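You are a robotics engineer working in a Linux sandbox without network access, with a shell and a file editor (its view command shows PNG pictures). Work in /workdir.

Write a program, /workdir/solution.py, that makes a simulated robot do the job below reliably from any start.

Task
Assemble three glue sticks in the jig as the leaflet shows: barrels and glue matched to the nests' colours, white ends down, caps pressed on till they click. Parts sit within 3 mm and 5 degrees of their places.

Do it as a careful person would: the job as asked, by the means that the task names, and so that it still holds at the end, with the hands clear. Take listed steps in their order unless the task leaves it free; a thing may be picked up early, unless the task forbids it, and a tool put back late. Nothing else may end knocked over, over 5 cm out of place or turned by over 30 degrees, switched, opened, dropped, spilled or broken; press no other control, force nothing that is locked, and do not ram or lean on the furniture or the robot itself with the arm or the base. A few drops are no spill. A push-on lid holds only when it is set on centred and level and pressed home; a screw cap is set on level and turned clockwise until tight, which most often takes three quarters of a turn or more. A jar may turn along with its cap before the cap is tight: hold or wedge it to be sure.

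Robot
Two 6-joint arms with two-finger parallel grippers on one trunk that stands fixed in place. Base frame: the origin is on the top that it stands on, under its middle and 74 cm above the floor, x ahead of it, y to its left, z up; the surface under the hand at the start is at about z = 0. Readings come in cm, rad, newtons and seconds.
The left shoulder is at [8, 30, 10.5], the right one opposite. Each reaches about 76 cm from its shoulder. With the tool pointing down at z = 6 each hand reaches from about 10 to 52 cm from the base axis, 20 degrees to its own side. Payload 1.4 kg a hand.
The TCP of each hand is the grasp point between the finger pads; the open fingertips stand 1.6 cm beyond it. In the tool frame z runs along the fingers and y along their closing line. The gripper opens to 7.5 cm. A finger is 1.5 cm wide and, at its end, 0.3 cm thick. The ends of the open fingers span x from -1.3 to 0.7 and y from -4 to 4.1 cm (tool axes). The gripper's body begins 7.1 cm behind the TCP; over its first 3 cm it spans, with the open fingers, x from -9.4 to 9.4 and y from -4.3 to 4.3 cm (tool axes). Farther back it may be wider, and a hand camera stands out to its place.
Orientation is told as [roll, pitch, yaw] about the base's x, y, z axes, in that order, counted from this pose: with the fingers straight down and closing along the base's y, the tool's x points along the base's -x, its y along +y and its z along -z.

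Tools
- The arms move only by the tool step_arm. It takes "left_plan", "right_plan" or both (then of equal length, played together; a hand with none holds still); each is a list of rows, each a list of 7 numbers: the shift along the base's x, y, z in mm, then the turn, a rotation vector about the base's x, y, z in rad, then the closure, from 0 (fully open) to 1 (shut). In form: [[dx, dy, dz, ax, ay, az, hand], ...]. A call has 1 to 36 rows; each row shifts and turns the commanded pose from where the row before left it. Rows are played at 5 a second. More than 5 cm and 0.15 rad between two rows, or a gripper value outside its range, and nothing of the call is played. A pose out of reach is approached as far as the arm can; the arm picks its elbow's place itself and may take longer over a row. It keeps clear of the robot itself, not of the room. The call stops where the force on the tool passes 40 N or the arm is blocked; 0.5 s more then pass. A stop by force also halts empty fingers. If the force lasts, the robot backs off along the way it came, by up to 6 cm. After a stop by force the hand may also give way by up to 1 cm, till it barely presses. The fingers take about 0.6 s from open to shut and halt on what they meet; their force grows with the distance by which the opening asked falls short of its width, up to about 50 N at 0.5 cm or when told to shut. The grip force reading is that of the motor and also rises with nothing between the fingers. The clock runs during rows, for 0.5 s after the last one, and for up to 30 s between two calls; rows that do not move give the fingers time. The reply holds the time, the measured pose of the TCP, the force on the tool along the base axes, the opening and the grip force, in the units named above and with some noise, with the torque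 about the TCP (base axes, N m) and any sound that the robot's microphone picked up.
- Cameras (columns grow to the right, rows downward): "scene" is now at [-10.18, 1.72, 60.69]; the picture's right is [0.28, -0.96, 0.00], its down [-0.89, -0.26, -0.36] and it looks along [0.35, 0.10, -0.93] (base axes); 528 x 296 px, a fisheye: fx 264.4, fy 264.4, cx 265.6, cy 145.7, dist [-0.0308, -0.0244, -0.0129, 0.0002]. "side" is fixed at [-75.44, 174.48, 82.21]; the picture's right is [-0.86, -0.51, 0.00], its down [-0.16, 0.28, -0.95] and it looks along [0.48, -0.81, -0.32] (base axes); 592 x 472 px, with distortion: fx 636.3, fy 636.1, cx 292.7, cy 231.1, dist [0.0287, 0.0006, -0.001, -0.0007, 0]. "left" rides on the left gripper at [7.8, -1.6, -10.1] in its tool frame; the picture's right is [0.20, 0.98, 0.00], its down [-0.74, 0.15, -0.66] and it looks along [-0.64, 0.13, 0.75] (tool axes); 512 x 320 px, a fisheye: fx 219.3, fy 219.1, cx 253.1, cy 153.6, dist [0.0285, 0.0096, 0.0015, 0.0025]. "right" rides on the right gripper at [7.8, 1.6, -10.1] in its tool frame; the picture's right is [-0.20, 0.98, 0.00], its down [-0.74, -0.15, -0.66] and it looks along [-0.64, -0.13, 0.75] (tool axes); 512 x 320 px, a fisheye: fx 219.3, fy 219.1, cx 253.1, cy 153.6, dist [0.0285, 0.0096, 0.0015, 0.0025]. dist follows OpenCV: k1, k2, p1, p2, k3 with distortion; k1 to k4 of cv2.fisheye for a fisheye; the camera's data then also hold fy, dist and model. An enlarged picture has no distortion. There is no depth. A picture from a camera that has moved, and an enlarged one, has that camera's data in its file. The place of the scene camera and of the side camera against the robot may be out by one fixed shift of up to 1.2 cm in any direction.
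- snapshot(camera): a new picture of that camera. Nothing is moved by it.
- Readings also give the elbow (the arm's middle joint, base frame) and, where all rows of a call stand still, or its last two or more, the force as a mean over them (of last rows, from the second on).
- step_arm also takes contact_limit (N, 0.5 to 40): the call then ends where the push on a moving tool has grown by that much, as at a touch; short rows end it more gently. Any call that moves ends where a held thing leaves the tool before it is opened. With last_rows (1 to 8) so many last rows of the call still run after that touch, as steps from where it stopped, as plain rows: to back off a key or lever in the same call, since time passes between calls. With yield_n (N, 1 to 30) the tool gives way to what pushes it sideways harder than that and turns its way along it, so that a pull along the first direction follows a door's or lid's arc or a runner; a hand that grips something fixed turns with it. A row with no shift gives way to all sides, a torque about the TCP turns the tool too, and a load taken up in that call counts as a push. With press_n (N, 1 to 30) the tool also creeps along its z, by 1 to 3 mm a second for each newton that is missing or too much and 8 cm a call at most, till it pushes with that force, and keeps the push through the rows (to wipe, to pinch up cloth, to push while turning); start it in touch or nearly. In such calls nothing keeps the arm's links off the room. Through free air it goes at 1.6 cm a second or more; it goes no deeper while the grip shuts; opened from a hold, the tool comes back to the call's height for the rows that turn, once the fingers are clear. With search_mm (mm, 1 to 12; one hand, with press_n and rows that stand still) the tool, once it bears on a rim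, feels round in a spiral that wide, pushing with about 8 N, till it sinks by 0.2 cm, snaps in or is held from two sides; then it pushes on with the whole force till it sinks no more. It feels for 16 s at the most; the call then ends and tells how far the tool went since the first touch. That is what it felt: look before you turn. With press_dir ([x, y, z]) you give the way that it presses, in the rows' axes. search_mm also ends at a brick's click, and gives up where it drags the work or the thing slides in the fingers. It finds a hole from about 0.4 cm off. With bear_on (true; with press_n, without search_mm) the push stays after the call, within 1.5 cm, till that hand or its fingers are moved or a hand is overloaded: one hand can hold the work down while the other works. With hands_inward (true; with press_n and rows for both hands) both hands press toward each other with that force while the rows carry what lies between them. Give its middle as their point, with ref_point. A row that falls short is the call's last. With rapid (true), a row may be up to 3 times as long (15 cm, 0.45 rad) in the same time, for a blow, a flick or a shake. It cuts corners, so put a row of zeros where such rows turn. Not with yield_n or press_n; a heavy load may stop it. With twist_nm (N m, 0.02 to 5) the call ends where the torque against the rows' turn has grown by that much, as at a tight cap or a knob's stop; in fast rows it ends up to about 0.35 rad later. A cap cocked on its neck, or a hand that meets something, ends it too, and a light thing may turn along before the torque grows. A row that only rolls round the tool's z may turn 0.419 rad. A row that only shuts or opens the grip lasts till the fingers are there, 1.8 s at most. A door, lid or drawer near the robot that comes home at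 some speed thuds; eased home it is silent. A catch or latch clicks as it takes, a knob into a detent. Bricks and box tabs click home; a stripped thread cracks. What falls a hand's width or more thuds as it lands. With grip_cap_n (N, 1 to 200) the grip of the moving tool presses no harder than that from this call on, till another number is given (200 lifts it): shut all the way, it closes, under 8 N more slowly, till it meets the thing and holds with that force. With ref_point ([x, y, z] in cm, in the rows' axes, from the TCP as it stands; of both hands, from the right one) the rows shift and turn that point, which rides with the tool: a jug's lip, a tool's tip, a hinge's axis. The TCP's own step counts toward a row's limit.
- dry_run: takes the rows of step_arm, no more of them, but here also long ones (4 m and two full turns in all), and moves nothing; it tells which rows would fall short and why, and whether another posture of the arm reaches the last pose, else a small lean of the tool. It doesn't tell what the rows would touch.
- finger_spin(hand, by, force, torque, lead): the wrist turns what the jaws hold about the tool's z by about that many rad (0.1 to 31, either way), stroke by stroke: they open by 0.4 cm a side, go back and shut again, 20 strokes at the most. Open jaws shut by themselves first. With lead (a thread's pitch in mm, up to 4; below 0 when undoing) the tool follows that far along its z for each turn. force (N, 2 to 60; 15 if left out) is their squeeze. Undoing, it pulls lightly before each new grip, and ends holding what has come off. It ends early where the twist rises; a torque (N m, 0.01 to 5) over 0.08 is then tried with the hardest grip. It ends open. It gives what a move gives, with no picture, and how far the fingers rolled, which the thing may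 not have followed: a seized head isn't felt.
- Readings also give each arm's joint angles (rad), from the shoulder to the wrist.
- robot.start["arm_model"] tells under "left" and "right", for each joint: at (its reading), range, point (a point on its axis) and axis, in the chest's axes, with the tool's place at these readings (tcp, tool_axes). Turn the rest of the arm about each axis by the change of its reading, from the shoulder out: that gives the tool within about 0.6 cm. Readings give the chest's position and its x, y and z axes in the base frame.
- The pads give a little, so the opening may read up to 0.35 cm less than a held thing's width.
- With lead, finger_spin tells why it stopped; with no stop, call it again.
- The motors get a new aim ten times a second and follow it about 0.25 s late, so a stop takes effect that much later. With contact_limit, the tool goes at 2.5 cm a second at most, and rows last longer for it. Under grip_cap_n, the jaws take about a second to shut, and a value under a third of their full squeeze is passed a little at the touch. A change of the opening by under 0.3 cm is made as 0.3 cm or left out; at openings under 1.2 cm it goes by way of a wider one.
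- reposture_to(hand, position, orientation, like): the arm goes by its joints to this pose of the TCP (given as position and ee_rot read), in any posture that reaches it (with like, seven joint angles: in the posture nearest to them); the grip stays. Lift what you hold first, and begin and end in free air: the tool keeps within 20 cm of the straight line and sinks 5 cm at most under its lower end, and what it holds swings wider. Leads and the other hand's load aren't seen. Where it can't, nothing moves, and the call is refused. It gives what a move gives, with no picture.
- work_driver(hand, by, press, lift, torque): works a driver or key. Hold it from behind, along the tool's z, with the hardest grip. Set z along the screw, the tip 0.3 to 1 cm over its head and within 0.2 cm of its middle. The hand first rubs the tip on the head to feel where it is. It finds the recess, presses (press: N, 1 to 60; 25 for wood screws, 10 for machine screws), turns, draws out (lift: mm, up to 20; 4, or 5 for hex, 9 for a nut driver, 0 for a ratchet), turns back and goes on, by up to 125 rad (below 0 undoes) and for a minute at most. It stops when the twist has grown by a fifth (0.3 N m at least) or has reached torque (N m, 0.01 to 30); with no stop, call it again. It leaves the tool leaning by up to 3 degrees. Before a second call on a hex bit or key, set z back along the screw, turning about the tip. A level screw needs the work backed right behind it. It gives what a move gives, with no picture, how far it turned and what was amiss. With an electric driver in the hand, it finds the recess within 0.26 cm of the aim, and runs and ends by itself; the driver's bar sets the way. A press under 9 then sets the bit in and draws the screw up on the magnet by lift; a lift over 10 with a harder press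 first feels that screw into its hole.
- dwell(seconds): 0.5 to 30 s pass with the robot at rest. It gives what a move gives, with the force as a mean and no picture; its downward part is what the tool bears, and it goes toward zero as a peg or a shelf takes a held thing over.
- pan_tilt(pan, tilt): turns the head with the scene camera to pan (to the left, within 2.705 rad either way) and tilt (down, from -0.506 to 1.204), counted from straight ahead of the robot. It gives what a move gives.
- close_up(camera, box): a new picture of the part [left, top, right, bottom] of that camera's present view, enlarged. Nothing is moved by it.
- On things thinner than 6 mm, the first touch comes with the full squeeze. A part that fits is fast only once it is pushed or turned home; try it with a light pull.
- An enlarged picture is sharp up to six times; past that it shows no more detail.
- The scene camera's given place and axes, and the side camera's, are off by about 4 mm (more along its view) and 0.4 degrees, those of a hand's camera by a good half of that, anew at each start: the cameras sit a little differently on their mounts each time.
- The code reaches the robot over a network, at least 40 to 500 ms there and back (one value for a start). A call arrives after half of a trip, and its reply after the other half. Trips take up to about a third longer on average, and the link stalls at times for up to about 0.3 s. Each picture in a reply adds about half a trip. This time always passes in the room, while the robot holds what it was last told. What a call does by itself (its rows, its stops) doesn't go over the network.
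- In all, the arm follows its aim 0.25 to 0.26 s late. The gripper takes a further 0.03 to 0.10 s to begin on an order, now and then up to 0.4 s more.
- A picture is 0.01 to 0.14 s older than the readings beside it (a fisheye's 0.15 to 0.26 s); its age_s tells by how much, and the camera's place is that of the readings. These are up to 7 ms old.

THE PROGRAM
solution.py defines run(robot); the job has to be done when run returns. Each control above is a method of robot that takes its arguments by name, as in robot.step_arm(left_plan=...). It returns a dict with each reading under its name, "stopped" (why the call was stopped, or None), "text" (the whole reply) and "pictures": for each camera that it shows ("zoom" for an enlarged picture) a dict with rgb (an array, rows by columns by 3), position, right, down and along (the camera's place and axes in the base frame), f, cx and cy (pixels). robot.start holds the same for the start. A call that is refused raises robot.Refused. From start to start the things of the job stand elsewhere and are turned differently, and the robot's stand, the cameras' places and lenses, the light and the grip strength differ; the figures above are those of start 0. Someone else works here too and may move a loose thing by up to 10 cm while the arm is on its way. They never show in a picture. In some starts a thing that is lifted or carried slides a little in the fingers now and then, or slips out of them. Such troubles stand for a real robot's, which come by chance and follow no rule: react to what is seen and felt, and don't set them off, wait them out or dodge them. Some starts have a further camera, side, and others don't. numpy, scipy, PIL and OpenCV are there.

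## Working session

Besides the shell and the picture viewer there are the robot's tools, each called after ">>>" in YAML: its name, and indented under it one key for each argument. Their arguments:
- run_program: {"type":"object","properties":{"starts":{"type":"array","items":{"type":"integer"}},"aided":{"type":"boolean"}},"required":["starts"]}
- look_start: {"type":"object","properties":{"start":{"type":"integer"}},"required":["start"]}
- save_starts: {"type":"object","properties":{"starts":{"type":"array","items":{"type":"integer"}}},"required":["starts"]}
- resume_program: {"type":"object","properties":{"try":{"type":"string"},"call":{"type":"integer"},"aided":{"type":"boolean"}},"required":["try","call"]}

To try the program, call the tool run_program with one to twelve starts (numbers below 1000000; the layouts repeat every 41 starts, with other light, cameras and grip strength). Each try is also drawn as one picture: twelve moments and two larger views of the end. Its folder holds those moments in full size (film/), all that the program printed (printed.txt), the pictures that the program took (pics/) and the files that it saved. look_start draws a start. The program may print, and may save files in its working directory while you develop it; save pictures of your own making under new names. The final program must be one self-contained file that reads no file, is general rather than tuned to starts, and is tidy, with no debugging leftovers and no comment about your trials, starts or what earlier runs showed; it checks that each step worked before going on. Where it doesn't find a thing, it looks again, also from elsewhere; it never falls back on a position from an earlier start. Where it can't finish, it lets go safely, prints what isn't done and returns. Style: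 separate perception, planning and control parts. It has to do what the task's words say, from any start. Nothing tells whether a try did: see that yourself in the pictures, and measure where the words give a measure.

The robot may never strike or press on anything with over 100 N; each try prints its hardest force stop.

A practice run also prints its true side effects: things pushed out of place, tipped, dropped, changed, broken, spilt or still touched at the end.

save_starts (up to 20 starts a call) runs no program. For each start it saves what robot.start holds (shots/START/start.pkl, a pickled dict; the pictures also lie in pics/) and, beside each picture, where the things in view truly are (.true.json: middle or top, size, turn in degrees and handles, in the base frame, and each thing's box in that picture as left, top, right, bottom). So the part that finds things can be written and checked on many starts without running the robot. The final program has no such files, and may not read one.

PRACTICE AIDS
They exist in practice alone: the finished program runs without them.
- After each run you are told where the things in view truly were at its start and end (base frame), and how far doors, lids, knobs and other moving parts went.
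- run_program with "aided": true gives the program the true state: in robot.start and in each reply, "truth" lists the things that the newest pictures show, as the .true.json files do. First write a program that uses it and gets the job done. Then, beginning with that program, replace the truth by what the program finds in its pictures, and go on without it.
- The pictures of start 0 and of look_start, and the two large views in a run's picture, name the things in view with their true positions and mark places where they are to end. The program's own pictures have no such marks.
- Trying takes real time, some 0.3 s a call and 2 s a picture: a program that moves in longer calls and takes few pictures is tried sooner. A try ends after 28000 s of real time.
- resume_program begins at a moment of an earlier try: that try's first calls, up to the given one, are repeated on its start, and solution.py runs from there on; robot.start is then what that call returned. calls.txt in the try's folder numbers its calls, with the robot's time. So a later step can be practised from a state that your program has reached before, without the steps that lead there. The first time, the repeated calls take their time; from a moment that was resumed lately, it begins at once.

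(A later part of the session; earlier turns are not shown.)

```bash
cd /workdir; cat dev/p3_plan.py
```

```text
# ======================================================================================
# Planning
# ======================================================================================

FULL_OPENING = 7.5
LIFT = 5.0                # height from which a grasp is approached and to which a hand withdraws
JOINT_MARGIN = 0.1


def signed_angle(axis, start, end):
    """The turn about an axis that takes one vector as near as possible to another."""
    along = np.sum(start * axis, -1) * np.sum(end * axis, -1)
    return np.arctan2(np.cross(start, end) @ axis, np.sum(start * end, -1) - along)


def spun(axis, angles, vectors):
    return (turn(np.multiply.outer(angles, axis)) @ vectors[..., None])[..., 0]


class Chain:
    """Kinematics of an arm with a base joint, three parallel pitch joints, a yaw and a roll joint."""
    STIFFNESS = np.array([8000, 8000, 8000, 1000, 1000, 1000])    # N cm per rad

    def __init__(self, start, side):
        model, chest = start["arm_model"][side], np.array(start["chest position"])
        self.used = [i for i, (low, high) in enumerate(model["range"]) if high > low]
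        self.home, self.limits, self.axes = (np.array(model[key], float)[self.used] for key in ("at", "range", "axis"))
        self.axes = unit(self.axes)
        self.points = np.array(model["point"])[self.used] + chest
        self.home_tool = make_pose(model["tcp"] + chest, nearest_rotation(np.transpose(model["tool_axes"])))
        self.wrist = self.points[4] + self.axes[4] * (self.axes[4] @ (self.points[5] - self.points[4]))

    def links(self, joints):
        """For each joint the motion, from the start posture, of the link that follows it."""
        motions, total = [], np.eye(4)
        for i, (axis, point) in enumerate(zip(self.axes, self.points)):
            rotation = turn(np.multiply.outer(joints[..., i] - self.home[i], axis))
            total = total @ make_pose(point - rotation @ point, rotation)
            motions.append(total)
        return motions

    def tool(self, joints):
        return self.links(joints)[-1] @ self.home_tool

    def joints_for(self, poses):
        """Closed-form inverse kinematics; a pose beyond reach gives a stretched elbow."""
        base, pitch, _, _, yaw, roll = self.axes
        foot, shoulder, elbow, hinge = self.points[:4]
        move = poses @ inverse(self.home_tool)
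        wrist = carry(move, [self.wrist])[..., 0, :] - foot
        d_base = signed_angle(base, self.wrist - foot, wrist)
        pointing, sideways = (spun(base, -d_base, move[..., :3, :3] @ axis) for axis in (roll, yaw))
        d_pitch = signed_angle(pitch, roll, pointing)
        d_yaw = signed_angle(yaw, roll, spun(pitch, -d_pitch, pointing))
        d_roll = signed_angle(roll, yaw, spun(yaw, -d_yaw, spun(pitch, -d_pitch, sideways)))
        span = foot + spun(base, -d_base, wrist) + spun(pitch, d_pitch, hinge - self.wrist) - shoulder
        upper, fore = elbow - shoulder, hinge - elbow
        cosine = (norm(span) ** 2 - upper @ upper - fore @ fore) / (2 * norm(upper) * norm(fore))
        d_elbow = np.arccos(np.clip(cosine, -1, 1)) - signed_angle(pitch, upper, fore)
        d_shoulder = signed_angle(pitch, upper + spun(pitch, d_elbow, fore), span)
        joints = self.home + np.stack([d_base, d_shoulder, d_elbow, d_pitch - d_shoulder - d_elbow, d_yaw, d_roll], -1)
        middle = self.limits.mean(1)
        return middle + (joints - middle + np.pi) % (2 * np.pi) - np.pi

    def margin(self, joints):
        """Distance from the joint limits and from the stretched elbow."""
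        limits = np.minimum(joints - self.limits[:, 0], self.limits[:, 1] - joints).min(-1)
        return np.minimum(limits, joints[..., 2] - 0.3)


class Calibration:
    """Where a hand and its camera truly are, learned from the camera's sightings of the jig."""
    SIGMAS = np.array([0.035] * 6 + [0.012] * 6           # joint offsets and their slopes
                      + [0.7, 0.7, 0.2] + [0.003] * 3     # place of the arm
                      + [0.17] * 3 + [0.005] * 3)         # seat of the camera
    FLOOR = np.diag([0.05] * 3 + [0.002] * 3) ** 2        # what the model does not explain

    def __init__(self, chain):
        self.chain, self.sightings = chain, []
        self.values, self.covariance = np.zeros(len(self.SIGMAS)), np.diag(self.SIGMAS ** 2)

    def _terms(self, values, joints):
        offsets = values[:6] + values[6:12] * (joints - self.chain.home)
        return offsets, motion(values[12:18], self.chain.points[0]), motion(values[18:], np.zeros(3))

    def correction(self, joints, values=None):
        """The motion from the hand's pose as read to its true pose."""
        offsets, place, _ = self._terms(self.values if values is None else values, joints)
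        return place @ self.chain.tool(joints + offsets) @ inverse(self.chain.tool(joints))

    def camera(self, joints, as_read, values=None):
        values = self.values if values is None else values
        return self.correction(joints, values) @ as_read @ self._terms(values, joints)[2]

    def links(self, joints):
        offsets, place, _ = self._terms(self.values, joints)
        return [place @ link for link in self.chain.links(joints + offsets)]

    def joints_for(self, poses):
        """The joint readings at which the hand truly has these poses."""
        joints = self.chain.joints_for(inverse(motion(self.values[12:18], self.chain.points[0])) @ poses)
        return joints - self._terms(self.values, joints - self.values[:6])[0]

    def lead_for(self, joints, point, force):
        """How far each joint's aim has to lead for the soft arm to exert a force at a point."""
        torques = [np.sum(np.cross(point - carry(link, [at])[..., 0, :], force) * (link[..., :3, :3] @ axis), -1)
                   for link, at, axis in zip(self.links(joints), self.chain.points, self.chain.axes)]
        return np.stack(torques, -1) / self.chain.STIFFNESS

    def add(self, joints, as_read, seen, covariance):
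        weight = np.linalg.cholesky(np.linalg.inv(covariance + self.FLOOR)).T
        self.sightings.append((joints, as_read, seen, weight))
        joints, as_read, seen, weights = map(np.array, zip(*self.sightings))

        def residuals(sigmas):
            miss = twist_between(self.camera(joints, as_read, sigmas * self.SIGMAS), seen)
            return np.concatenate([(weights @ miss[..., None]).ravel(), sigmas])

        fit = least_squares(residuals, self.values / self.SIGMAS, loss="soft_l1", f_scale=2.5, max_nfev=8)
        self.values = fit.x * self.SIGMAS
        self.covariance = np.linalg.inv(fit.jac.T @ fit.jac) * np.outer(self.SIGMAS, self.SIGMAS)


class Body:
    """An arm's shape: balls for keeping clear of things, solids for what it hides and obstructs."""
    # Balls of one finger as (x, distance from its inner face, z, radius) in the tool frame.
    FINGER = np.array([(0.3, 0.15, 1.3, 0.35), (-0.3, 0.15, 1.1, 0.35), (0.3, 0.4, 0.0, 0.5), (-1.3, 0.4, -0.1, 0.5),
                       (0.1, 0.7, -1.5, 0.8), (-2.2, 0.7, -1.5, 0.8), (-0.2, 1.2, -3.3, 1.3), (-3.6, 1.2, -3.5, 1.3),
                       (-0.7, 1.9, -5.5, 2.2), (-4.3, 1.9, -5.7, 2.2), (-7.9, 1.9, -6.2, 2.2)])
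    HAND = np.array([(x, y, -7.6, 2.0) for x in (-8.2, -4.4, -0.4) for y in (-4.2, 0, 4.2)]
                    + [(-4.4, 0, -10, 3.8), (-4.4, 0, -13.5, 3.8), (-8, 0, -10, 2.5)])
    FINGER_CORNERS = np.array([(0.85, 0, 1.65), (0.85, 0.35, 1.65), (-0.4, 0, 1.65), (-0.4, 0.35, 1.65),
                               (0.9, 0, -6), (0.9, 3.4, -5.5), (0.9, 3.4, -6.5), (-8.5, 0, -6), (-8.5, 3.4, -6)])

    def __init__(self, calibration, camera_in_tool):
        self.calibration, self.camera_in_tool, chain = calibration, camera_in_tool, calibration.chain
        foot, shoulder, elbow, hinge, yaw_point, _ = chain.points
        housing = camera_in_tool[:3, 3] - 1.5 * axis_of(camera_in_tool)
        stalk = np.linspace((0, 0, -12.7), housing, 5)[:-1]
        self.hand = np.vstack([self.HAND, np.c_[stalk, np.full(4, 1.3)], [*housing, 2.2]])
        motor = chain.wrist + 1.65 * (yaw_point - chain.wrist)
        self.limbs = [(1, shoulder, elbow, 5.0), (2, elbow, hinge, 5.5), (3, chain.wrist, motor, 5.0)]
        self.pedestal = Solid.rod(foot * [1, 1, 0], shoulder * UP + foot * [1, 1, 0] + 3 * UP, 6.0)
        self.mount = Solid.box(make_pose(foot * [1, 1, 0]), (-4.5, 4.5), (-10.5, 10.5), (0, 1.8))

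    def fingers(self, tool, opening):
        return [Solid(carry(tool, (self.FINGER_CORNERS + opening / 2 * EY) * [1, side, 1])) for side in (-1, 1)]

    def solids(self, joints, opening):
        links = self.calibration.links(joints)
        tool = links[-1] @ self.calibration.chain.home_tool
        limbs = [Solid.rod(*carry(links[link], [start - 3 * unit(end - start), end + 3 * unit(end - start)]), radius)
                 for link, start, end, radius in self.limbs]
        return [*limbs, Solid.box(tool, (-9.5, 1), (-6.5, 6.5), (-9, -6)), *self.fingers(tool, opening),
                Solid.rod(*carry(tool, [(-4.4, 0, -8), (-4.4, 0, -17)]), 3.3),
                Solid.rod(*carry(tool, self.hand[[-5, -1], :3]), 1.4)]

    def clearance(self, joints, obstacles, openings, load=(), headroom=None):
        """The least distance of the arm from the bench, the obstacles and itself.

        `load` are held balls; `headroom` is kept free under them and under the fingers.
        """
        links = self.calibration.links(joints)
        finger = np.vstack([self.FINGER + [0, opening / 2, 0, 0] for opening in np.atleast_1d(openings)])
        balls = np.vstack([self.hand, finger, finger * [1, -1, 1, 1], np.reshape(load, (-1, 4))])
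        centres, radii = [carry(links[-1] @ self.calibration.chain.home_tool, balls[:, :3])], [balls[:, 3]]
        for link, start, end, radius in self.limbs:
            centres.append(carry(links[link], np.linspace(start, end, int(norm(end - start) / 6) + 2)[link == 1:]))
            radii.append(np.full(centres[-1].shape[-2], radius))
        shoulder, elbow = np.moveaxis(carry(links[1], self.limbs[0][1:3]), -2, 0)[..., None, :]
        outer, outer_radii = np.concatenate([centres[0], centres[3]], -2), np.concatenate([radii[0], radii[3]])
        share = np.clip(np.sum((outer - shoulder) * unit(elbow - shoulder), -1) / norm(elbow - shoulder), 0, 1)
        own = np.minimum(norm(outer - shoulder - share[..., None] * (elbow - shoulder)) - self.limbs[0][3],
                         np.minimum(self.pedestal.distance(outer), self.mount.distance(outer))) - outer_radii
        if headroom is not None:
            centres.append(centres[0][..., len(self.hand):, :] - np.multiply.outer(headroom, UP)[..., None, :])
            radii.append(radii[0][len(self.hand):])
        centres, radii = np.concatenate(centres, -2), np.concatenate(radii)
        gaps = centres[..., 2] - radii
        for solid in obstacles:
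            near = ((centres > solid.low - 9) & (centres < solid.high + 9)).all(-1)
            gaps[near] = np.minimum(gaps[near], solid.distance(centres[near]) - np.broadcast_to(radii, near.shape)[near])
        return np.minimum(gaps.min(-1), own.min(-1))


def tool_rotation(azimuth, tilt):
    """Fingers leaning from straight down towards an azimuth, closing level, camera underneath."""
    return (turn(np.multiply.outer(azimuth, UP)) @ turn(np.multiply.outer(tilt, -EY))) @ np.diag([-1.0, 1.0, -1.0])


def load_balls(shape, in_tool):
    levels = np.linspace(0.6 * shape.radius, shape.length - 0.6 * shape.radius, int(shape.length / 1.5) + 1)
    return np.c_[carry(in_tool, np.outer(levels, UP)), np.full(len(levels), 1.1 * shape.radius)]


def plan_path(body, start, goal, obstacles, opening, load, wanted, headroom):
    """Joint waypoints from start to goal on a lazily checked roadmap, or None.

    The wanted clearance and headroom are asked for more and more as the hand gets aside of the two ends.
    """
    chain, random = body.calibration.chain, np.random.default_rng(0)

    def clearance(joints, headroom=None):
        wrist = carry(chain.links(joints)[-1], [chain.wrist])[..., 0, :] - chain.points[0]
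        ahead = spun(chain.axes[0], joints[..., 0] - chain.home[0], unit((chain.wrist - chain.points[0]) * [1, 1, 0]))
        return np.minimum(body.clearance(joints, obstacles, opening, load, headroom), np.sum(wrist * ahead, -1) - 5)

    ends = np.array([start, goal])
    end_gaps, end_poses = clearance(ends), chain.tool(ends)

    def free(joints):
        ways = twist_between(end_poses, chain.tool(joints)[:, None])
        aside, turned = norm(ways[..., :2]), norm(ways[..., 3:])
        needed = np.minimum(wanted, (end_gaps - 0.25 + wanted * (0.08 * aside + turned)).min(1))
        return clearance(joints, np.clip(0.7 * aside.min(1) - 0.5, 0, headroom)) >= needed

    lifted = [chain.joints_for(raised(end_poses, height) @ make_pose(rotation=turn(lean * EY)))
              for height in (4, 9, 15) for lean in (0, -0.3, -0.6)]
    along = start + random.uniform(0, 1, (260, 1)) * (goal - start)
    nodes = np.vstack([*lifted, along + random.normal(0, 1, (260, 6)) * random.uniform(0.1, 0.6, (260, 1))])
    nodes = nodes[chain.margin(nodes) > JOINT_MARGIN]
    nodes = np.vstack([ends, nodes[free(nodes)][:70]])
    lengths = norm((nodes[:, None] - nodes) * [1.5, 1.5, 1.2, 0.8, 0.8, 0.5]) + 0.15
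    checked = set()
    for _ in range(400):
        previous = dijkstra(lengths, directed=False, indices=1, return_predecessors=True)[1]
        if previous[0] < 0:
            return None
        route = [0]
        while route[-1] != 1:
            route.append(previous[route[-1]])
        for a, b in zip(route, route[1:]):
            if (a, b) not in checked:
                if not free(np.linspace(nodes[a], nodes[b], int(lengths[a, b] / 0.035) + 2)).all():
                    lengths[a, b] = lengths[b, a] = 0
                    break
                checked.add((a, b))
        else:
            return nodes[route[1:]]
    return None


@dataclass(frozen=True)
class Handling:
    """How a kind of part is gripped and put in."""
    heights: tuple        # grasp points along the axis, the best first
    tilt: float           # best angle between the fingers and the part's axis
    opening: float        # of the fingers around it
    force: float          # of the grip, N
    mouth: float          # height of the rim that it goes into or over
    gaps: tuple           # heights above that rim at which it is lined up
    depth: float          # how far the hand takes it in
    rise: float           # how far the hand comes straight down, and goes up again


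HANDLING = {
    "barrel": Handling((5.2, 4.4, 6.2, 3.4), 0.9, 5.0, 25, JigModel.RIM, (1.6, 0.5), 1.5, 5.0),
    "core": Handling((5.9, 7.2, 4.4, 2.6), 0.55, 4.6, 18, JigModel.FLOOR + 10.4, (1.6, 0.5), 3.0, 5.5),
    "cap": Handling((2.3, 1.7, 0.8), 0.3, 5.4, 32, JigModel.FLOOR + 10.4, (2.4, 0.5), 1.55, 4.5),
}
TILTS = np.radians(np.arange(-175, 181, 5))
SPINS = make_pose(rotation=turn(np.outer(np.radians(np.arange(0, 360, 10)), UP)))


@dataclass
class Transfer:
    """One way to take a part for putting it somewhere; the poses are the hand's."""
    side: str
    cost: float
    above: np.ndarray
    grasp: np.ndarray
    stage: np.ndarray = None    # where the part is set down if it needs a new grip on its way
    tip: float = 0.0            # how far it is tipped then


def posture_cost(body, poses, obstacles, openings):
    """Cost of hand poses: small with room to spare, high with hardly any, infinite with none."""
    joints = body.calibration.joints_for(poses)
    margin, cost = body.calibration.chain.margin(joints), np.full(poses.shape[:-2], np.inf)
    usable = margin > 0.03
    if usable.any():
        gap, margin = body.clearance(joints[usable], obstacles, openings), margin[usable]
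        tight = (gap < 0.1) | (margin < JOINT_MARGIN)
        cost[usable] = np.where(gap > -0.15, 2 * ramp(gap, 1.6, 0) ** 2 + 2 * ramp(margin, 0.4, 0) ** 2 + 8 * tight, np.inf)
    return cost


def can_press(body, joints, point, forces):
    """For each force and each posture, whether the arm can aim far enough to press down so hard at a point."""
    chain = body.calibration.chain
    aims = joints + np.multiply.outer(forces, body.calibration.lead_for(joints, point, -UP))
    lead = twist_between(chain.tool(joints), chain.tool(aims))
    return ((norm(lead[..., :3]) < 11.8) & (norm(lead[..., 3:]) < 0.43) & (chain.margin(aims) > 0)
            & (body.clearance(aims, [], 2 * SHAPES["cap"].radius) > -1.2))


def stance_options(body, poses, obstacles, part, in_jig):
    """Cost of each hand pose at a part, and the pose from which the hand comes down to it."""
    handling, slant = HANDLING[part.kind], np.abs(poses[..., 2, 1])
    tried = (slant < 0.3) & (angle_between(axis_of(poses), -UP) < (1.9 if in_jig else 1.25))
    cost, above = np.full(slant.shape, np.inf), poses.copy()
    cost[tried] = posture_cost(body, poses[tried], obstacles, (handling.opening, 2 * part.shape.radius))
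    usable = np.isfinite(cost)
    if usable.any():
        over_top = np.maximum(LIFT, part.solid.high[2] + 3.0 - poses[usable][:, 2, 3])
        rise, leans = (handling.rise, [0.0]) if in_jig else (over_top, [0.0, -0.17, -0.34])    # a lean eases the wrist
        ways = [[raised(poses[usable], share * rise) @ make_pose(rotation=turn(share * lean * EY)) for share in (0.5, 1)]
                for lean in leans]
        costs = np.array([0.4 * sum(posture_cost(body, stop, obstacles, handling.opening) for stop in way) + abs(lean)
                          for lean, way in zip(leans, ways)])
        cost[usable] += costs.min(0)
        if in_jig and part.kind == "cap":
            joints = body.calibration.joints_for(poses[usable])
            cost[usable] += 0.5 * (~can_press(body, joints, part.centre, np.arange(20, 41, 4))).sum(0)
        above[usable] = np.array([way[1] for way in ways])[costs.argmin(0), np.arange(usable.sum())]
    outward = unit((origin(poses) - body.calibration.chain.points[0]) * [1, 1, 0])
    return cost + 6 * slant + (1.5 if in_jig else 0.2) * np.sum(poses[..., :3, 1] * outward, -1) ** 2, above


def spins_of(pose):
    """A round part's pose, turned about its axis in steps."""
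    return axial_pose(origin(pose), axis_of(pose)) @ SPINS


def grips(kind):
    """Hand poses (height, tilt) in a part's frame; a flat grip is shallow, to spare the fingertips."""
    points = np.array(HANDLING[kind].heights)[:, None, None] * UP - np.outer(np.sin(TILTS) ** 3, EX) * 0.7
    return make_pose(points, tool_rotation(np.zeros_like(TILTS), TILTS))


class GripTable:
    """For each arm and each grip of a part, the best way for the hand to stand and what it costs."""

    def __init__(self, bodies, part, obstacles, in_jig=False):
        self.bodies, self.part, self.obstacles = bodies, part, obstacles
        handling, rows = HANDLING[part.kind], []
        poses = spins_of(part.pose) @ grips(part.kind)[:, :, None]
        for side, body in bodies.items():
            cost, above = stance_options(body, poses, obstacles[side], part, in_jig)
            best = (*np.indices(cost.shape[:2]), cost.argmin(-1))
            rows.append((cost[best], poses[best], above[best]))
        self.cost, self.poses, self.above = map(np.array, zip(*rows))
        self.cost += 0.2 * np.arange(len(handling.heights))[:, None] + in_jig * 1.5 * np.abs(TILTS - handling.tilt)

    def cheapest(self, further_cost):
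        total = self.cost + further_cost
        best = np.unravel_index(total.argmin(), total.shape)
        return Transfer(list(self.bodies)[best[0]], total[best], self.above[best], self.poses[best])

    def transfer_to(self, target):
        """The cheapest transfer from this pose of the part to another."""
        return self.cheapest(target.cost)

    def end_view(self):
        """The approach on which a hand's camera gets a good look at one end of the part."""
        eyes = origin(self.above @ np.array([body.camera_in_tool for body in self.bodies.values()])[:, None, None])
        return self.cheapest(30 * ramp(np.abs(unit(eyes - self.part.centre) @ axis_of(self.part.pose)), 0.7, 0.3))


def staging_poses(part, spots, bases):
    """Poses in which a part may rest on the bench between two grips, at a few well spread spots."""
    chosen, shape = [], part.shape
    for spot in sorted(spots, key=lambda spot: min(abs(norm((spot - base)[:2]) - 24) for base in bases)):
        if len(chosen) < 8 and all(norm(spot - other) > 7 for other in chosen):
            chosen.append(spot)
    for spot in chosen:
        yield make_pose(spot)
        for axis in heading(np.arange(8) * np.pi / 4):
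            yield axial_pose(spot + shape.radius * UP - shape.length / 2 * axis, axis)


def plan_relay(source, target, spots):
    """The best way to set a part down for a new grip, as the cost of both legs and the first leg.

    A cap may be let go a little tipped, which helps to turn it over.
    """
    bodies, part, obstacles, best = source.bodies, source.part, source.obstacles, (np.inf, None)
    for pose in staging_poses(part, spots, [body.calibration.chain.points[0] for body in bodies.values()]):
        resting = part.moved_to(pose)
        stage = GripTable(bodies, resting, obstacles)
        onward = stage.transfer_to(target).cost
        for tip in (0, 0.25, -0.25) if part.kind == "cap" and not resting.upright else (0,):
            further = onward + 4 * abs(tip)
            if further < best[0]:
                first = source.transfer_to(GripTable(bodies, resting.tipped(tip), obstacles) if tip else stage)
                if first.cost + further < best[0]:
                    best = first.cost + further, replace(first, stage=pose, tip=tip)
    return best


def plan_views(body, jig, obstacles, count=3):
    """Postures, unlike each other, in which the hand camera sees the jig from its long side."""
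    places = grid((-20, 1, 4), (-24, 25, 4), (17, 26, 4))
    rotations = tool_rotation(*grid((-1.2, 1.3, 0.3), (0.15, 1.0, 0.2)).T)
    poses = make_pose(carry(jig, places)[:, None], rotations).reshape(-1, 4, 4)
    sight = carry(inverse(poses @ body.camera_in_tool), [origin(jig)])[:, 0]
    along_jig = np.abs(unit(origin(poses @ body.camera_in_tool) - origin(jig)) @ jig[:3, 1])
    framed = (angle_between(sight, np.array([0, -0.27, 1])) < 0.22) & (norm(sight) < 36) & (along_jig < 0.62)
    joints, along_jig = body.calibration.joints_for(poses[framed]), along_jig[framed]
    usable = (body.calibration.chain.margin(joints) > 0.2) & (body.clearance(joints, obstacles, FULL_OPENING) > 4)
    joints, merit, views = joints[usable], -along_jig[usable], []
    while len(views) < min(count, len(joints)):
        views.append(joints[merit.argmax()])
        merit = norm(joints[:, None] - views).min(1) - 0.7 * along_jig[usable]
    return views
```

```bash
cd /workdir; cat dev/p4_ctrl.py
```

```text
# ======================================================================================
# Control
# ======================================================================================

class Setback(Exception):
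    """A step did not work; the bench has to be looked at anew."""


class Camera:
    """Takes whole pictures and close-ups; `correct` turns a camera pose as read into the true one."""

    def __init__(self, robot, name, correct):
        self.robot, self.name, self.correct = robot, name, correct
        picture = robot.start["pictures"][name]
        self.lens, self.gains = Lens(picture), white_gains(picture["rgb"])

    def whole(self):
        return self._view(self.robot.snapshot(camera=self.name)["pictures"][self.name])

    def close_up(self, pose, points, margin):
        """An enlarged view of some points and what lies within `margin` of them, for the camera at `pose`."""
        local = carry(inverse(pose), points)
        pixels = self.lens.project(np.vstack([local + margin * way for way in (EX, -EX, EY, -EY)]))
        pixels = np.clip(pixels, 0, self.lens.size - 1)
        side = np.clip(np.ptp(pixels, axis=0).max(), 86, self.lens.size.min() - 1)
        corner = np.clip((pixels.min(0) + pixels.max(0) - side) / 2, 0, self.lens.size - 1 - side)
        box = [int(value) for value in (*corner, *(corner + side))]
        return self._view(self.robot.close_up(camera=self.name, box=box)["pictures"]["zoom"])

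    def _view(self, picture):
        return View(picture, self.correct(camera_pose(picture)), self.gains)


class Head:
    """The scene camera; its error of place is found from the jig."""
    TILT = 0.95

    def __init__(self, robot):
        self.robot, self.pan, self.error = robot, None, np.eye(4)
        self.camera = Camera(robot, "scene", lambda as_read: self.error @ as_read)

    def face(self, pan):
        if pan != self.pan:
            self.robot.pan_tilt(pan=pan, tilt=self.TILT)
            self.pan = pan


class Arm:
    """Moves one arm in true poses, as its calibration gives them."""
    ROW_SHIFT, ROW_TURN, MAX_ROWS = 3.6, 0.13, 36
    TUCKED = (-0.3, 1.85, 1.2)    # shoulder, elbow and wrist
    REARED = (-0.62, 1.55, 0.4)
    AHEAD = (0.0, 1.3, 1.2)

    def __init__(self, robot, side):
        self.robot, self.side, self.reading, self.closure, self.snaps = robot, side, robot.start, 0.0, 0
        self.chain, self.aim = Chain(robot.start, side), self.as_read
        self.calibration = Calibration(self.chain)
        self.body = Body(self.calibration, inverse(self.as_read) @ camera_pose(robot.start["pictures"][side]))
        self.camera = Camera(robot, side, lambda as_read: self.calibration.camera(self.joints, as_read))

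    def read(self, name):
        return np.array(self.reading[f"{self.side}_{name}"], float)

    @property
    def joints(self):
        return self.read("joint angles")[self.chain.used]

    @property
    def width(self):
        return float(self.read("grip_width"))

    @property
    def as_read(self):
        rotation = Rotation.from_euler("xyz", self.read("ee_rot")).as_matrix()
        return make_pose(self.read("position"), rotation @ np.diag([-1.0, 1.0, -1.0]))

    @property
    def pose(self):
        return self.calibration.correction(self.joints) @ self.as_read

    @property
    def camera_as_read(self):
        return self.as_read @ self.body.camera_in_tool

    def look(self, points, margin):
        return self.camera.close_up(self.camera.correct(self.camera_as_read), points, margin)

    def fingers(self):
        return self.body.fingers(self.pose, self.width + 0.1)

    def solids(self):
        return [self.body.pedestal, self.body.mount, *self.body.solids(self.joints, self.width)]

    def posture(self, pitches):
        """Joints with the arm in the plane straight ahead of its base."""
        swung = signed_angle(self.chain.axes[0], self.chain.wrist - self.chain.points[0], EX)
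        return np.array([self.chain.home[0] + swung, *pitches, np.pi / 2, 0.0])

    def play(self, twists, rest=0, **options):
        """Plays rows of shifts and turns, then `rest` still rows; tells whether nothing stopped them."""
        twists = np.vstack([np.reshape(twists, (-1, 6)), np.zeros((rest, 6))])
        for chunk in np.array_split(twists, -(-len(twists) // self.MAX_ROWS)):
            rows = np.c_[10 * chunk[:, :3], chunk[:, 3:], np.full(len(chunk), self.closure)]
            self.reading = self.robot.step_arm(**{f"{self.side}_plan": rows.tolist()}, **options)
            self.snaps += any(sound in str(self.reading.get("heard")) for sound in ("snap", "click"))
            for twist in chunk:
                self.aim = motion(twist, origin(self.aim)) @ self.aim
            if self.reading["stopped"] or "out of reach" in self.reading["text"]:
                self.aim = self.as_read
            if self.reading["stopped"]:
                return False
        return True

    def glide(self, twist, stride=1.5, **options):
        count = int(max(norm(twist[:3]) / stride, norm(twist[3:]) / 0.07)) + 1
        return self.play([twist / count] * count, **options)

    def follow(self, waypoints):
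        """Moves through joint waypoints, easing in and out."""
        corners = np.vstack([self.joints, waypoints])
        dense = np.vstack([np.linspace(a, b, 60) for a, b in zip(corners, corners[1:])])
        poses = self.chain.tool(dense)
        steps = twist_between(poses[:-1], poses[1:])
        effort = np.max([norm(steps[:, :3]) / self.ROW_SHIFT, norm(steps[:, 3:]) / self.ROW_TURN,
                         np.abs(np.diff(dense, axis=0)).max(1) / self.ROW_TURN], 0)
        progress = np.r_[0, np.cumsum(effort)]
        pace = np.r_[0.3, 0.65, np.ones(max(int(progress[-1]) - 1, 1)), 0.65, 0.3]
        marks = np.r_[0, np.cumsum(pace)] * progress[-1] / pace.sum()
        poses = self.chain.tool(np.transpose([np.interp(marks, progress, column) for column in dense.T]))
        if not self.play(twist_between(poses[:-1], poses[1:])):
            raise Setback(f"the {self.side} arm was stopped on its way: {self.reading['stopped']}")

    def travel(self, goal, obstacles, load=()):
        """Moves to a posture on a way that keeps clear of the obstacles."""
        for wanted, headroom in ((2.5, 4.0), (2.5, 0.0), (1.0, 0.0)):
            path = plan_path(self.body, self.joints, goal, obstacles, self.width, load, wanted, headroom)
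            if path is not None:
                return self.follow(path)
        raise Setback(f"the {self.side} arm finds no free way")

    def miss(self, target):
        """The twist, in read poses, that is left to a true pose."""
        correction = self.calibration.correction(self.calibration.joints_for(target))
        return twist_between(self.as_read, inverse(correction) @ target)

    def move(self, target, stride=1.5, **options):
        """Moves in a straight line; tells whether nothing stopped it."""
        return self.glide(self.miss(target), stride, **options)

    @property
    def held_up(self):
        """How far the hand stays above its aim."""
        return self.as_read[2, 3] - self.aim[2, 3]

    def lean(self, joints, point, forces):
        """Aims past a posture so that the hand exerts these forces, one a row, at a point."""
        aims = self.chain.tool(np.array([joints + self.calibration.lead_for(joints, point, force) for force in forces]))
        return self.glide(twist_between(self.aim, aims[0])) and (
            len(aims) == 1 or self.play(twist_between(aims[:-1], aims[1:])))

    def relax(self):
        """Brings the aim back to where the hand is, so that it stops pushing."""
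        for _ in range(3):
            lag = twist_between(self.aim, self.as_read)
            if norm(lag[:3]) > 0.35 or norm(lag[3:]) > 0.02:
                self.glide(lag, 1.0)

    def settle(self, target, point, tolerance, tries=8):
        """Works against the joints' friction until a point of the hand's frame is where the target has it."""
        for _ in range(tries):
            off = (carry(target, [point]) - carry(self.pose, [point]))[0]
            askew = norm(self.miss(target)[3:]) > 0.02
            if norm(off * [1, 1, 0.3]) < tolerance and not askew:
                return
            if not self.move(target if askew else make_pose(off) @ self.pose):
                raise Setback(f"the {self.side} hand was stopped: {self.reading['stopped']}")

    def open(self, width):
        self.closure = 1 - width / FULL_OPENING
        self.play([], rest=2)

    def shut(self, force):
        self.closure = 1.0
        self.play([], rest=5, grip_cap_n=force)
```

```bash
cd /workdir; cat dev/p5_task.py
```

```text
# ======================================================================================
# The job
# ======================================================================================

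VIEWPOINTS = ((0.0, Arm.REARED), (-0.8, Arm.AHEAD), (0.8, Arm.AHEAD))    # pan of the head, posture of the arms


class Lookout:
    """Keeps the knowledge of the bench up to date with the head camera."""

    def __init__(self, head, arms):
        self.head, self.arms, self.bench, self.staging = head, arms, None, []

    def robot_solids(self):
        return [Bench.POLE_FOOT, *itertools.chain(*(arm.solids() for arm in self.arms.values()))]

    def find_jig(self):
        """Finds the jig, reads its labels, and corrects the camera's place and colours by it."""
        camera, blinds = self.head.camera, self.robot_solids()
        whole = camera.whole()
        for rough in likely_jigs(whole, blinds)[:3]:
            view = camera.close_up(whole.pose, carry(rough, JigModel.plate_points()), 4)
            model = JigModel(read_labels(view, rough))
            seen = locate(view, model, Guess(rough, 0.7 * np.eye(3), [0.004 * EX, 0.004 * EY, 0.04 * UP]), blinds)
            if seen.sure and seen.support > 0.6:
                jig = level_frame(origin(seen.pose), seen.pose[:3, 0])
                self.bench = Bench(jig, model, [arm.chain.points[0] for arm in self.arms.values()])
                camera.gains = white_gains(plate_colours(view, seen.pose))
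                self.head.error = make_pose(origin(jig) - origin(seen.pose))
                return True
        return False

    def survey(self):
        """Finds the leaflet, the parts that are still loose, and free places for setting a part down."""
        bench, survey = self.bench, Survey(self.head.camera, self.bench, self.robot_solids())
        blinds = survey.robot_solids + bench.nest_solids
        if bench.leaflet is None or likeness(survey.whole, LeafletModel(), bench.leaflet, blinds) < 0.6:
            places = grid((26, 58, 1.2), (-46, 46, 1.5), (-0.6, 0.65, 0.075))
            leaflet, score = find_fixture(survey.whole, LeafletModel(), places, blinds)
            bench.leaflet = leaflet if score > 0.5 else bench.leaflet
        survey.update()
        if self.head.pan == 0:
            self.staging = bench.free_spots(survey.whole, survey.blinds())

    def seen_in_seat(self, kind, colour):
        camera = self.head.camera
        view = camera.close_up(camera.whole().pose, [self.bench.nests[colour] + 7 * UP], 7)
        return self.bench.seen_in_seat(view, kind, colour, self.robot_solids())


class Hand:
    """What one arm does with a part."""
    GRIP_DOUBTS = (0.35, 0.06), (1.2, 0.25), (1.4, 0.6)    # how far a held part may have slid and turned

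    def __init__(self, arm, other, bench):
        self.arm, self.other, self.bench = arm, other, bench
        self.part = self.in_tool = None
        self.shift = np.zeros(3)    # from where a stick is to where this hand's camera last had it

    def obstacles(self, *without):
        return self.bench.obstacles(*without) + self.other.solids()

    def travel(self, joints):
        self.arm.travel(joints, self.obstacles(), load_balls(self.part.shape, self.in_tool) if self.part else ())

    def park(self, pitches):
        if np.abs(self.arm.posture(pitches) - self.arm.joints).max() > 0.1:
            self.travel(self.arm.posture(pitches))

    def calibrate(self):
        """Learns the arm's errors from a few views of the jig."""
        arm, jig, good = self.arm, self.bench.jig, 0
        for joints in plan_views(arm.body, jig, self.obstacles(), 6):
            self.travel(joints)
            doubt = 0.3 if good else 1.0
            view = arm.look(carry(jig, JigModel.plate_points()), 2 + 3 * doubt)
            guess = Guess(jig, 0.9 * doubt * np.eye(3), 0.045 * doubt * np.eye(3), view.eye)
            seen = locate(view, self.bench.jig_model, guess, arm.fingers() + [part.solid for part in self.bench.loose])
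            if seen.sure and seen.support > 0.7:
                arm.calibration.add(arm.joints, arm.camera_as_read, jig @ inverse(seen.pose) @ view.pose, seen.covariance)
                arm.camera.gains = arm.camera.gains if good else white_gains(plate_colours(view, seen.pose))
                good += 1
            if good == 3:
                break
        if not good:
            raise Setback(f"the {arm.side} hand's camera does not find the jig")

    def sight(self, part, across):
        """Corrects the part's pose from close by; a part that is not there is struck off."""
        view = self.arm.look(carry(part.pose, [(0, 0, 0), (0, 0, part.shape.length)]), part.shape.radius + 2.5 * across)
        blinds, axis = self.arm.fingers() + self.bench.solids(part), axis_of(part.pose)
        seen = locate(view, part.model, part.guess(across, 0.3, 0.015, 0.1 * across), blinds)
        if not seen.sure or norm(part.moved_to(seen.pose).centre - part.centre) > 2.6:
            self.bench.remove(part)
            self.bench.not_found.append(part)
            raise Setback(f"the {part} is not where it was")
        part.pose = seen.pose
        part.read_ends(view, blinds)
        if axis_of(part.pose) @ axis < 0:
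            raise Setback(f"the {part} is the other way round")

    def approach(self, part, transfer):
        self.arm.open(HANDLING[part.kind].opening)
        self.travel(self.arm.calibration.joints_for(transfer.above))
        self.sight(part, 0.9)

    def grip(self, part, transfer):
        """Goes to the part, finds it from close by and grips it; returns the pose that the hand came down from."""
        arm, handling = self.arm, HANDLING[part.kind]
        above, grasp = inverse(part.pose) @ transfer.above, inverse(part.pose) @ transfer.grasp
        self.approach(part, transfer)
        arm.settle(part.pose @ above, np.zeros(3), 0.2, tries=3)
        self.sight(part, 0.3)
        self.bench.remove(part)
        if arm.move(raised(part.pose @ grasp, 1.2), contact_limit=12):
            arm.settle(part.pose @ grasp, np.zeros(3), 0.12, tries=4)
            arm.shut(handling.force)
            if self.fits(part):
                self.part, self.in_tool = part, inverse(grasp)
                return part.pose @ above
            arm.open(handling.opening)
        arm.move(part.pose @ above)
        raise Setback(f"the fingers do not get hold of the {part}")

    def take(self, part, transfer):
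        self.arm.move(self.grip(part, transfer))
        self.measure_grip()

    def fits(self, part):
        return abs(self.arm.width + 0.15 - 2 * part.shape.radius) < 0.35

    def check_grip(self):
        if not self.fits(self.part):
            part, self.part = self.part, None
            raise Setback(f"the {part} has slipped out of the fingers")

    def held(self):
        return self.part.moved_to(self.arm.pose @ self.in_tool)

    def measure_grip(self, view=None):
        """Finds how the part sits in the fingers; tells whether it has neither slid nor turned much."""
        self.check_grip()
        hand, before, misses = self.arm.pose, self.held().pose, 0
        x, y, z = hand[:3, :3].T
        for _ in range(6):
            expected, (slide, pivot) = self.held().pose, self.GRIP_DOUBTS[misses]
            view = view or self.arm.look([origin(hand), origin(expected)], 3 + 3.5 * slide)
            turns = [pivot * y, 0.012 * np.cross(y, axis_of(expected))]
            guess = Guess(expected, [slide * x, 0.15 * y, slide * z], turns, origin(hand))
            seen, view = locate(view, self.part.model, guess, self.arm.fingers() + self.bench.solids()), None
            if not seen.sure:
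                misses = min(misses + 1, len(self.GRIP_DOUBTS) - 1)
                continue
            self.in_tool, change = inverse(hand) @ seen.pose, twist_between(before, seen.pose)
            if norm(seen.sigmas) < 2.5 and angle_between(axis_of(seen.pose), axis_of(expected)) < 0.08:
                return norm(change[:3]) < 1.5 and norm(change[3:]) < 0.2
        raise Setback(f"the {self.part} is not seen in the fingers")

    def carry_to(self, pose, in_jig, *without):
        """Carries the part to above a pose, turned about its axis as suits the arm."""
        for _ in range(3):
            self.check_grip()
            poses = spins_of(pose) @ inverse(self.in_tool)
            cost, above = stance_options(self.arm.body, poses, self.obstacles(*without), self.part.moved_to(pose), in_jig)
            if not np.isfinite(cost.min()):
                break
            self.travel(self.arm.calibration.joints_for(above[cost.argmin()]))
            if self.measure_grip():
                return
        raise Setback(f"the {self.part} cannot be brought there with this grip")

    def hand_pose_for(self, foot, axis=UP):
        """The hand pose, near the present one, that gives the held part this lower end and axis."""
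        now = self.held().pose
        return make_pose(foot, swing(axis_of(now), axis) @ now[:3, :3]) @ inverse(self.in_tool)

    def find_mouth(self, view, colour, doubt):
        """Corrects `shift` by the nest or barrel that takes the held part; tells whether it was seen."""
        bench, kind = self.bench, self.part.kind
        blinds, pivot = self.arm.fingers() + [self.held().solid], self.mouth(colour)
        if kind == "barrel":
            pose, model, tilt = bench.jig, bench.jig_model, 0.005
            blinds += [part.solid for part in [*bench.placed.values(), *bench.loose]]
        else:
            pose, tilt = bench.placed["barrel", colour].pose, 0.01
            model = RoundModel("barrel" if kind == "core" else "filled barrel", colour)
            blinds += bench.solids(*bench.stick(colour))
        guess = Guess(make_pose(self.shift) @ pose, doubt * np.eye(3), tilt * np.eye(3), pivot)
        seen = locate(view, model, guess, blinds)
        if seen.sure:
            self.shift = self.shift + carry(seen.pose @ inverse(guess.pose), [pivot])[0] - pivot
        return seen.sure

    def mouth(self, colour):
        """The middle of the rim that the held part goes into or over."""
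        return self.bench.nests[colour] + HANDLING[self.part.kind].mouth * UP + self.shift

    def line_up(self, colour):
        """Brings the part's lower end over the mouth by eye, step by step; tells whether it is there."""
        arm, gaps, found = self.arm, HANDLING[self.part.kind].gaps, False
        for gap in (*gaps, gaps[-1], gaps[-1]):
            ends = carry(self.held().pose, [(0, 0, 0), (0, 0, self.part.shape.length)])
            view = arm.look([self.mouth(colour) - 2.5 * UP, *ends], 2.6)
            if not self.measure_grip(view):
                return False
            found |= self.find_mouth(view, colour, 0.1 if found else 0.35)
            off = origin(self.held().pose) - self.mouth(colour)
            if found and norm(off[:2]) < 0.07 and off[2] < gaps[-1] + 0.3:
                break
            height = gap if found else gaps[0]
            arm.settle(self.hand_pose_for(self.mouth(colour) + height * UP), origin(self.in_tool), 0.04)
        if not found:
            raise Setback(f"the place for the {self.part} is not seen")
        return True

    def lower(self, foot, axis=UP):
        """Lowers the part until its end is at a point or it bears on something; tells how far it is short."""
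        for step in range(12):
            height = (origin(self.held().pose) - foot)[2]
            if height < 0.15 or self.arm.held_up > 0.8:
                break
            self.arm.move(self.hand_pose_for(foot + max(height - (0.45 if step < 3 else 0.8), 0) * UP, axis), 0.5)
        self.arm.relax()
        self.check_grip()
        return (origin(self.held().pose) - foot)[2]

    def rock(self):
        """Leans lightly on the part and rocks it, to ease it past an edge."""
        forces = 1.2 * heading(np.arange(13) * np.pi / 3) - 3.5 * UP
        self.arm.lean(self.arm.joints, origin(self.held().pose), forces)
        self.arm.relax()

    def insert(self, colour):
        """Lowers the lined-up part; tells whether it is well in."""
        depth = HANDLING[self.part.kind].depth
        foot = self.mouth(colour) - depth * UP
        short = self.lower(foot)
        if short > depth - 0.9:
            self.rock()
            short = self.lower(foot)
        return short < depth - 0.9 and norm((origin(self.held().pose) - foot)[:2]) < 0.7

    def press(self):
        """Presses the cap straight down, harder and harder; tells whether it snapped on."""
        arm, joints, point, snaps = self.arm, self.arm.joints, self.held().centre, self.arm.snaps
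        forces = np.arange(7, 45, 3)
        for force in forces[np.logical_and.accumulate(can_press(arm.body, joints, point, forces))]:
            if not arm.lean(joints, point, [-force * UP]) or arm.snaps > snaps:
                break
        arm.relax()
        return arm.snaps > snaps

    def leave_in(self):
        """Lets go of a part that is in its stick, of a cap after pressing it on."""
        fast = self.part.kind != "cap" or self.press() or self.press()
        self.let_go(HANDLING[self.part.kind].rise)
        if not fast:
            raise Setback("the cap has not snapped on")

    def put_in(self, colour):
        """Brings the part into or over the mouth that takes it."""
        arm, handling = self.arm, HANDLING[self.part.kind]
        under = self.bench.stick(colour) if self.part.kind == "cap" else ()
        for _ in range(4):
            self.carry_to(make_pose(self.mouth(colour) - handling.depth * UP), True, *under)
            if self.line_up(colour) and self.insert(colour):
                return
            arm.move(raised(arm.pose, max((self.mouth(colour) - origin(self.held().pose))[2] + handling.gaps[0], 0)))
        raise Setback(f"the {self.part} does not go in")

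    def seen_in_seat(self, kind, colour):
        part = self.bench.seated(kind, colour)
        view = self.arm.look([part.centre, origin(part.pose) + part.shape.length * UP], 3.5)
        return self.bench.seen_in_seat(view, kind, colour, self.arm.fingers(), self.shift)

    def set_down(self, pose, tip=0.0):
        """Puts the part down in a pose on the bench or in its holder."""
        resting = self.part.moved_to(pose)
        release = resting.tipped(tip).pose
        self.carry_to(release, False)
        foot, axis = origin(release), axis_of(release)
        self.arm.settle(self.hand_pose_for(foot + 0.9 * UP, axis), np.zeros(3), 0.15, tries=4)
        self.lower(foot - 1.2 * UP, axis)
        self.bench.loose.append(resting)
        self.let_go(4)

    def free(self, spots):
        """Stops pushing and rises clear; a held part goes back where it came from, or to a free place."""
        self.arm.relax()
        self.part = self.part if self.part and self.fits(self.part) else None
        if origin(self.arm.pose)[2] < 22:
            self.arm.move(raised(self.arm.pose, LIFT))
        if self.part:
            for pose in [self.part.pose, *staging_poses(self.part, spots, [self.arm.chain.points[0]])]:
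                with contextlib.suppress(Setback):
                    return self.part and self.set_down(pose)
            self.lower(origin(self.held().pose) * [1, 1, 0], axis_of(self.held().pose))
            self.let_go(4)

    def let_go(self, rise):
        self.arm.open(HANDLING[self.part.kind].opening)
        self.part = None
        self.arm.move(raised(self.arm.pose, rise))


class Job:
    """The order of the work and the answers to setbacks."""
    SETBACKS = 7    # borne with one part
    STEPS = 32      # for the three parts of a kind

    def __init__(self, robot):
        self.robot, self.head = robot, Head(robot)
        self.arms = {side: Arm(robot, side) for side in ("left", "right")}
        self.lookout, self.hands = Lookout(self.head, self.arms), {}
        self.clicked = set()    # colours of the sticks whose cap was heard to snap on
        self.random = np.random.default_rng(0)

    @property
    def bench(self):
        return self.lookout.bench

    def prepare(self):
        """Finds the jig and the parts, and calibrates the arms."""
        for arm in self.arms.values():
            arm.follow([arm.posture(Arm.TUCKED), arm.posture(Arm.REARED)])
        for pan in (0.0, 0.3, -0.3):
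            self.head.face(pan)
            if self.lookout.find_jig():
                break
        else:
            raise Setback("the jig is not found")
        left, right = self.arms.values()
        self.hands = {"left": Hand(left, right, self.bench), "right": Hand(right, left, self.bench)}
        self.look_around()
        for hand in self.hands.values():
            hand.calibrate()
            self.stand_back()

    def stand_back(self, viewpoint=VIEWPOINTS[0]):
        self.head.face(viewpoint[0])
        for hand in self.hands.values():
            hand.park(viewpoint[1])

    def look_around(self):
        """Surveys the bench, from more than one viewpoint if a part is missing."""
        for viewpoint in VIEWPOINTS:
            self.stand_back(viewpoint)
            self.lookout.survey()
            if not self.bench.missing():
                break
        self.stand_back()

    def grip_table(self, part, *without, in_jig=False):
        bodies = {side: arm.body for side, arm in self.arms.items()}
        return GripTable(bodies, part, {side: hand.obstacles(*without) for side, hand in self.hands.items()}, in_jig)

    def noise(self, table, variety):
        return variety * (self.random.random(table.cost.shape) + self.random.random())

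    def inspect(self, part):
        """Has a hand look along a cap that has not shown which of its ends is open."""
        part.ends_known, transfer = True, self.grip_table(part, part).end_view()
        if np.isfinite(transfer.cost):
            self.hands[transfer.side].approach(part, transfer)

    def choose_transfer(self, kind, colour, variety):
        """The part to take and how; `variety` brings in other ways than the seemingly best."""
        bench, handling = self.bench, HANDLING[kind]
        parts, under = bench.loose_for(kind, colour), bench.stick(colour) if kind == "cap" else ()
        if not parts:
            raise Setback(f"no {kind} is found for the {colour} stick")
        if kind == "cap" and bench.sits_on(parts[0], colour):
            source = self.grip_table(parts[0], parts[0], *under, in_jig=True)
            transfer = source.cheapest(self.noise(source, variety))
        else:
            inside = parts[0].moved_to(make_pose(bench.nests[colour] + (handling.mouth - handling.depth) * UP))
            target = self.grip_table(inside, *under, in_jig=True)
            sources = [self.grip_table(part, part) for part in parts]
            for source in sources:
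                source.cost += self.noise(source, variety)
            source = min(sources, key=lambda source: source.transfer_to(target).cost)
            transfer = source.transfer_to(target)
            if transfer.cost > 4.5:
                cost, first = plan_relay(source, target, self.lookout.staging)
                transfer = first if cost + 1.5 < transfer.cost else transfer
        if not np.isfinite(transfer.cost):
            raise Setback(f"no hand can bring the {source.part} to the jig")
        return source.part, transfer

    def advance(self, kind, colour, variety):
        """One step towards bringing a part home: a look at it, a move for a new grip, or putting it in."""
        for part in self.bench.loose_for(kind, colour):
            if not part.ends_known:
                return self.inspect(part)
        part, transfer = self.choose_transfer(kind, colour, variety)
        hand = self.hands[transfer.side]
        hand.shift = np.zeros(3)
        if kind == "cap" and self.bench.sits_on(part, colour):
            hand.grip(part, transfer)
        else:
            hand.take(part, transfer)
            if transfer.stage is not None:
                return hand.set_down(transfer.stage, transfer.tip)
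            hand.put_in(colour)
        hand.leave_in()
        if kind == "cap":
            self.clicked.add(colour)
        seen = hand.seen_in_seat(kind, colour)
        self.stand_back()
        if not (seen and self.bench.is_home(seen, colour)):
            seen = self.lookout.seen_in_seat(kind, colour) or seen
        if seen and not self.bench.is_home(seen, colour):
            raise Setback(f"the {part} has not gone home")
        self.bench.place(kind, colour)

    def recover(self):
        """After a setback: no hand keeps pushing or holding anything."""
        for hand in self.hands.values():
            with contextlib.suppress(Setback, self.robot.Refused):
                hand.free(self.lookout.staging)

    def check_seat(self, kind, colour):
        """A part that went missing may be in its stick; a cap there has to be pressed if it has not clicked."""
        bench = self.bench
        if bench.seated(kind, colour).key in bench.missing():
            self.stand_back()
            seen = self.lookout.seen_in_seat(kind, colour)
            if seen and (kind != "cap" or colour in self.clicked) and bench.is_home(seen, colour):
                bench.place(kind, colour)
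            elif seen:
                bench.loose.append(seen)

    def assemble(self, kind):
        """Brings the parts of a kind home, in all sticks that are ready for them."""
        bench = self.bench
        ready = [colour for colour in bench.nests if len(bench.stick(colour)) == KINDS.index(kind)]
        setbacks = dict.fromkeys(sorted(ready, key=lambda colour: bench.nests[colour][1]), 0)
        for _ in range(self.STEPS):
            due = [colour for colour in setbacks if setbacks[colour] < self.SETBACKS and (kind, colour) not in bench.placed]
            if not due:
                break
            colour = min(due, key=lambda colour: (setbacks[colour] // 3, not bench.loose_for(kind, colour)))
            try:
                self.look_around()
                self.advance(kind, colour, 0.7 * max(setbacks[colour] - 1, 0))
            except (Setback, self.robot.Refused) as setback:
                print(f"Setback: {setback}")
                setbacks[colour] += 1
                self.recover()
                with contextlib.suppress(Setback, self.robot.Refused):
                    self.check_seat(kind, colour)

    def finish(self):
        """Clears the hands and tells what is not done."""
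        self.recover()
        with contextlib.suppress(Setback, self.robot.Refused):
            self.stand_back()
        placed = self.bench.placed if self.bench else {}
        undone = [f"the {kind} of the {colour} stick" for colour in HUES for kind in KINDS if (kind, colour) not in placed]
        print(f"Not done: {', '.join(undone)}." if undone else "All three glue sticks are assembled.")


def run(robot):
    job = Job(robot)
    try:
        job.prepare()
        for kind in KINDS:
            job.assemble(kind)
    except (Setback, robot.Refused) as setback:
        print(f"Cannot go on: {setback}")
    job.finish()
```

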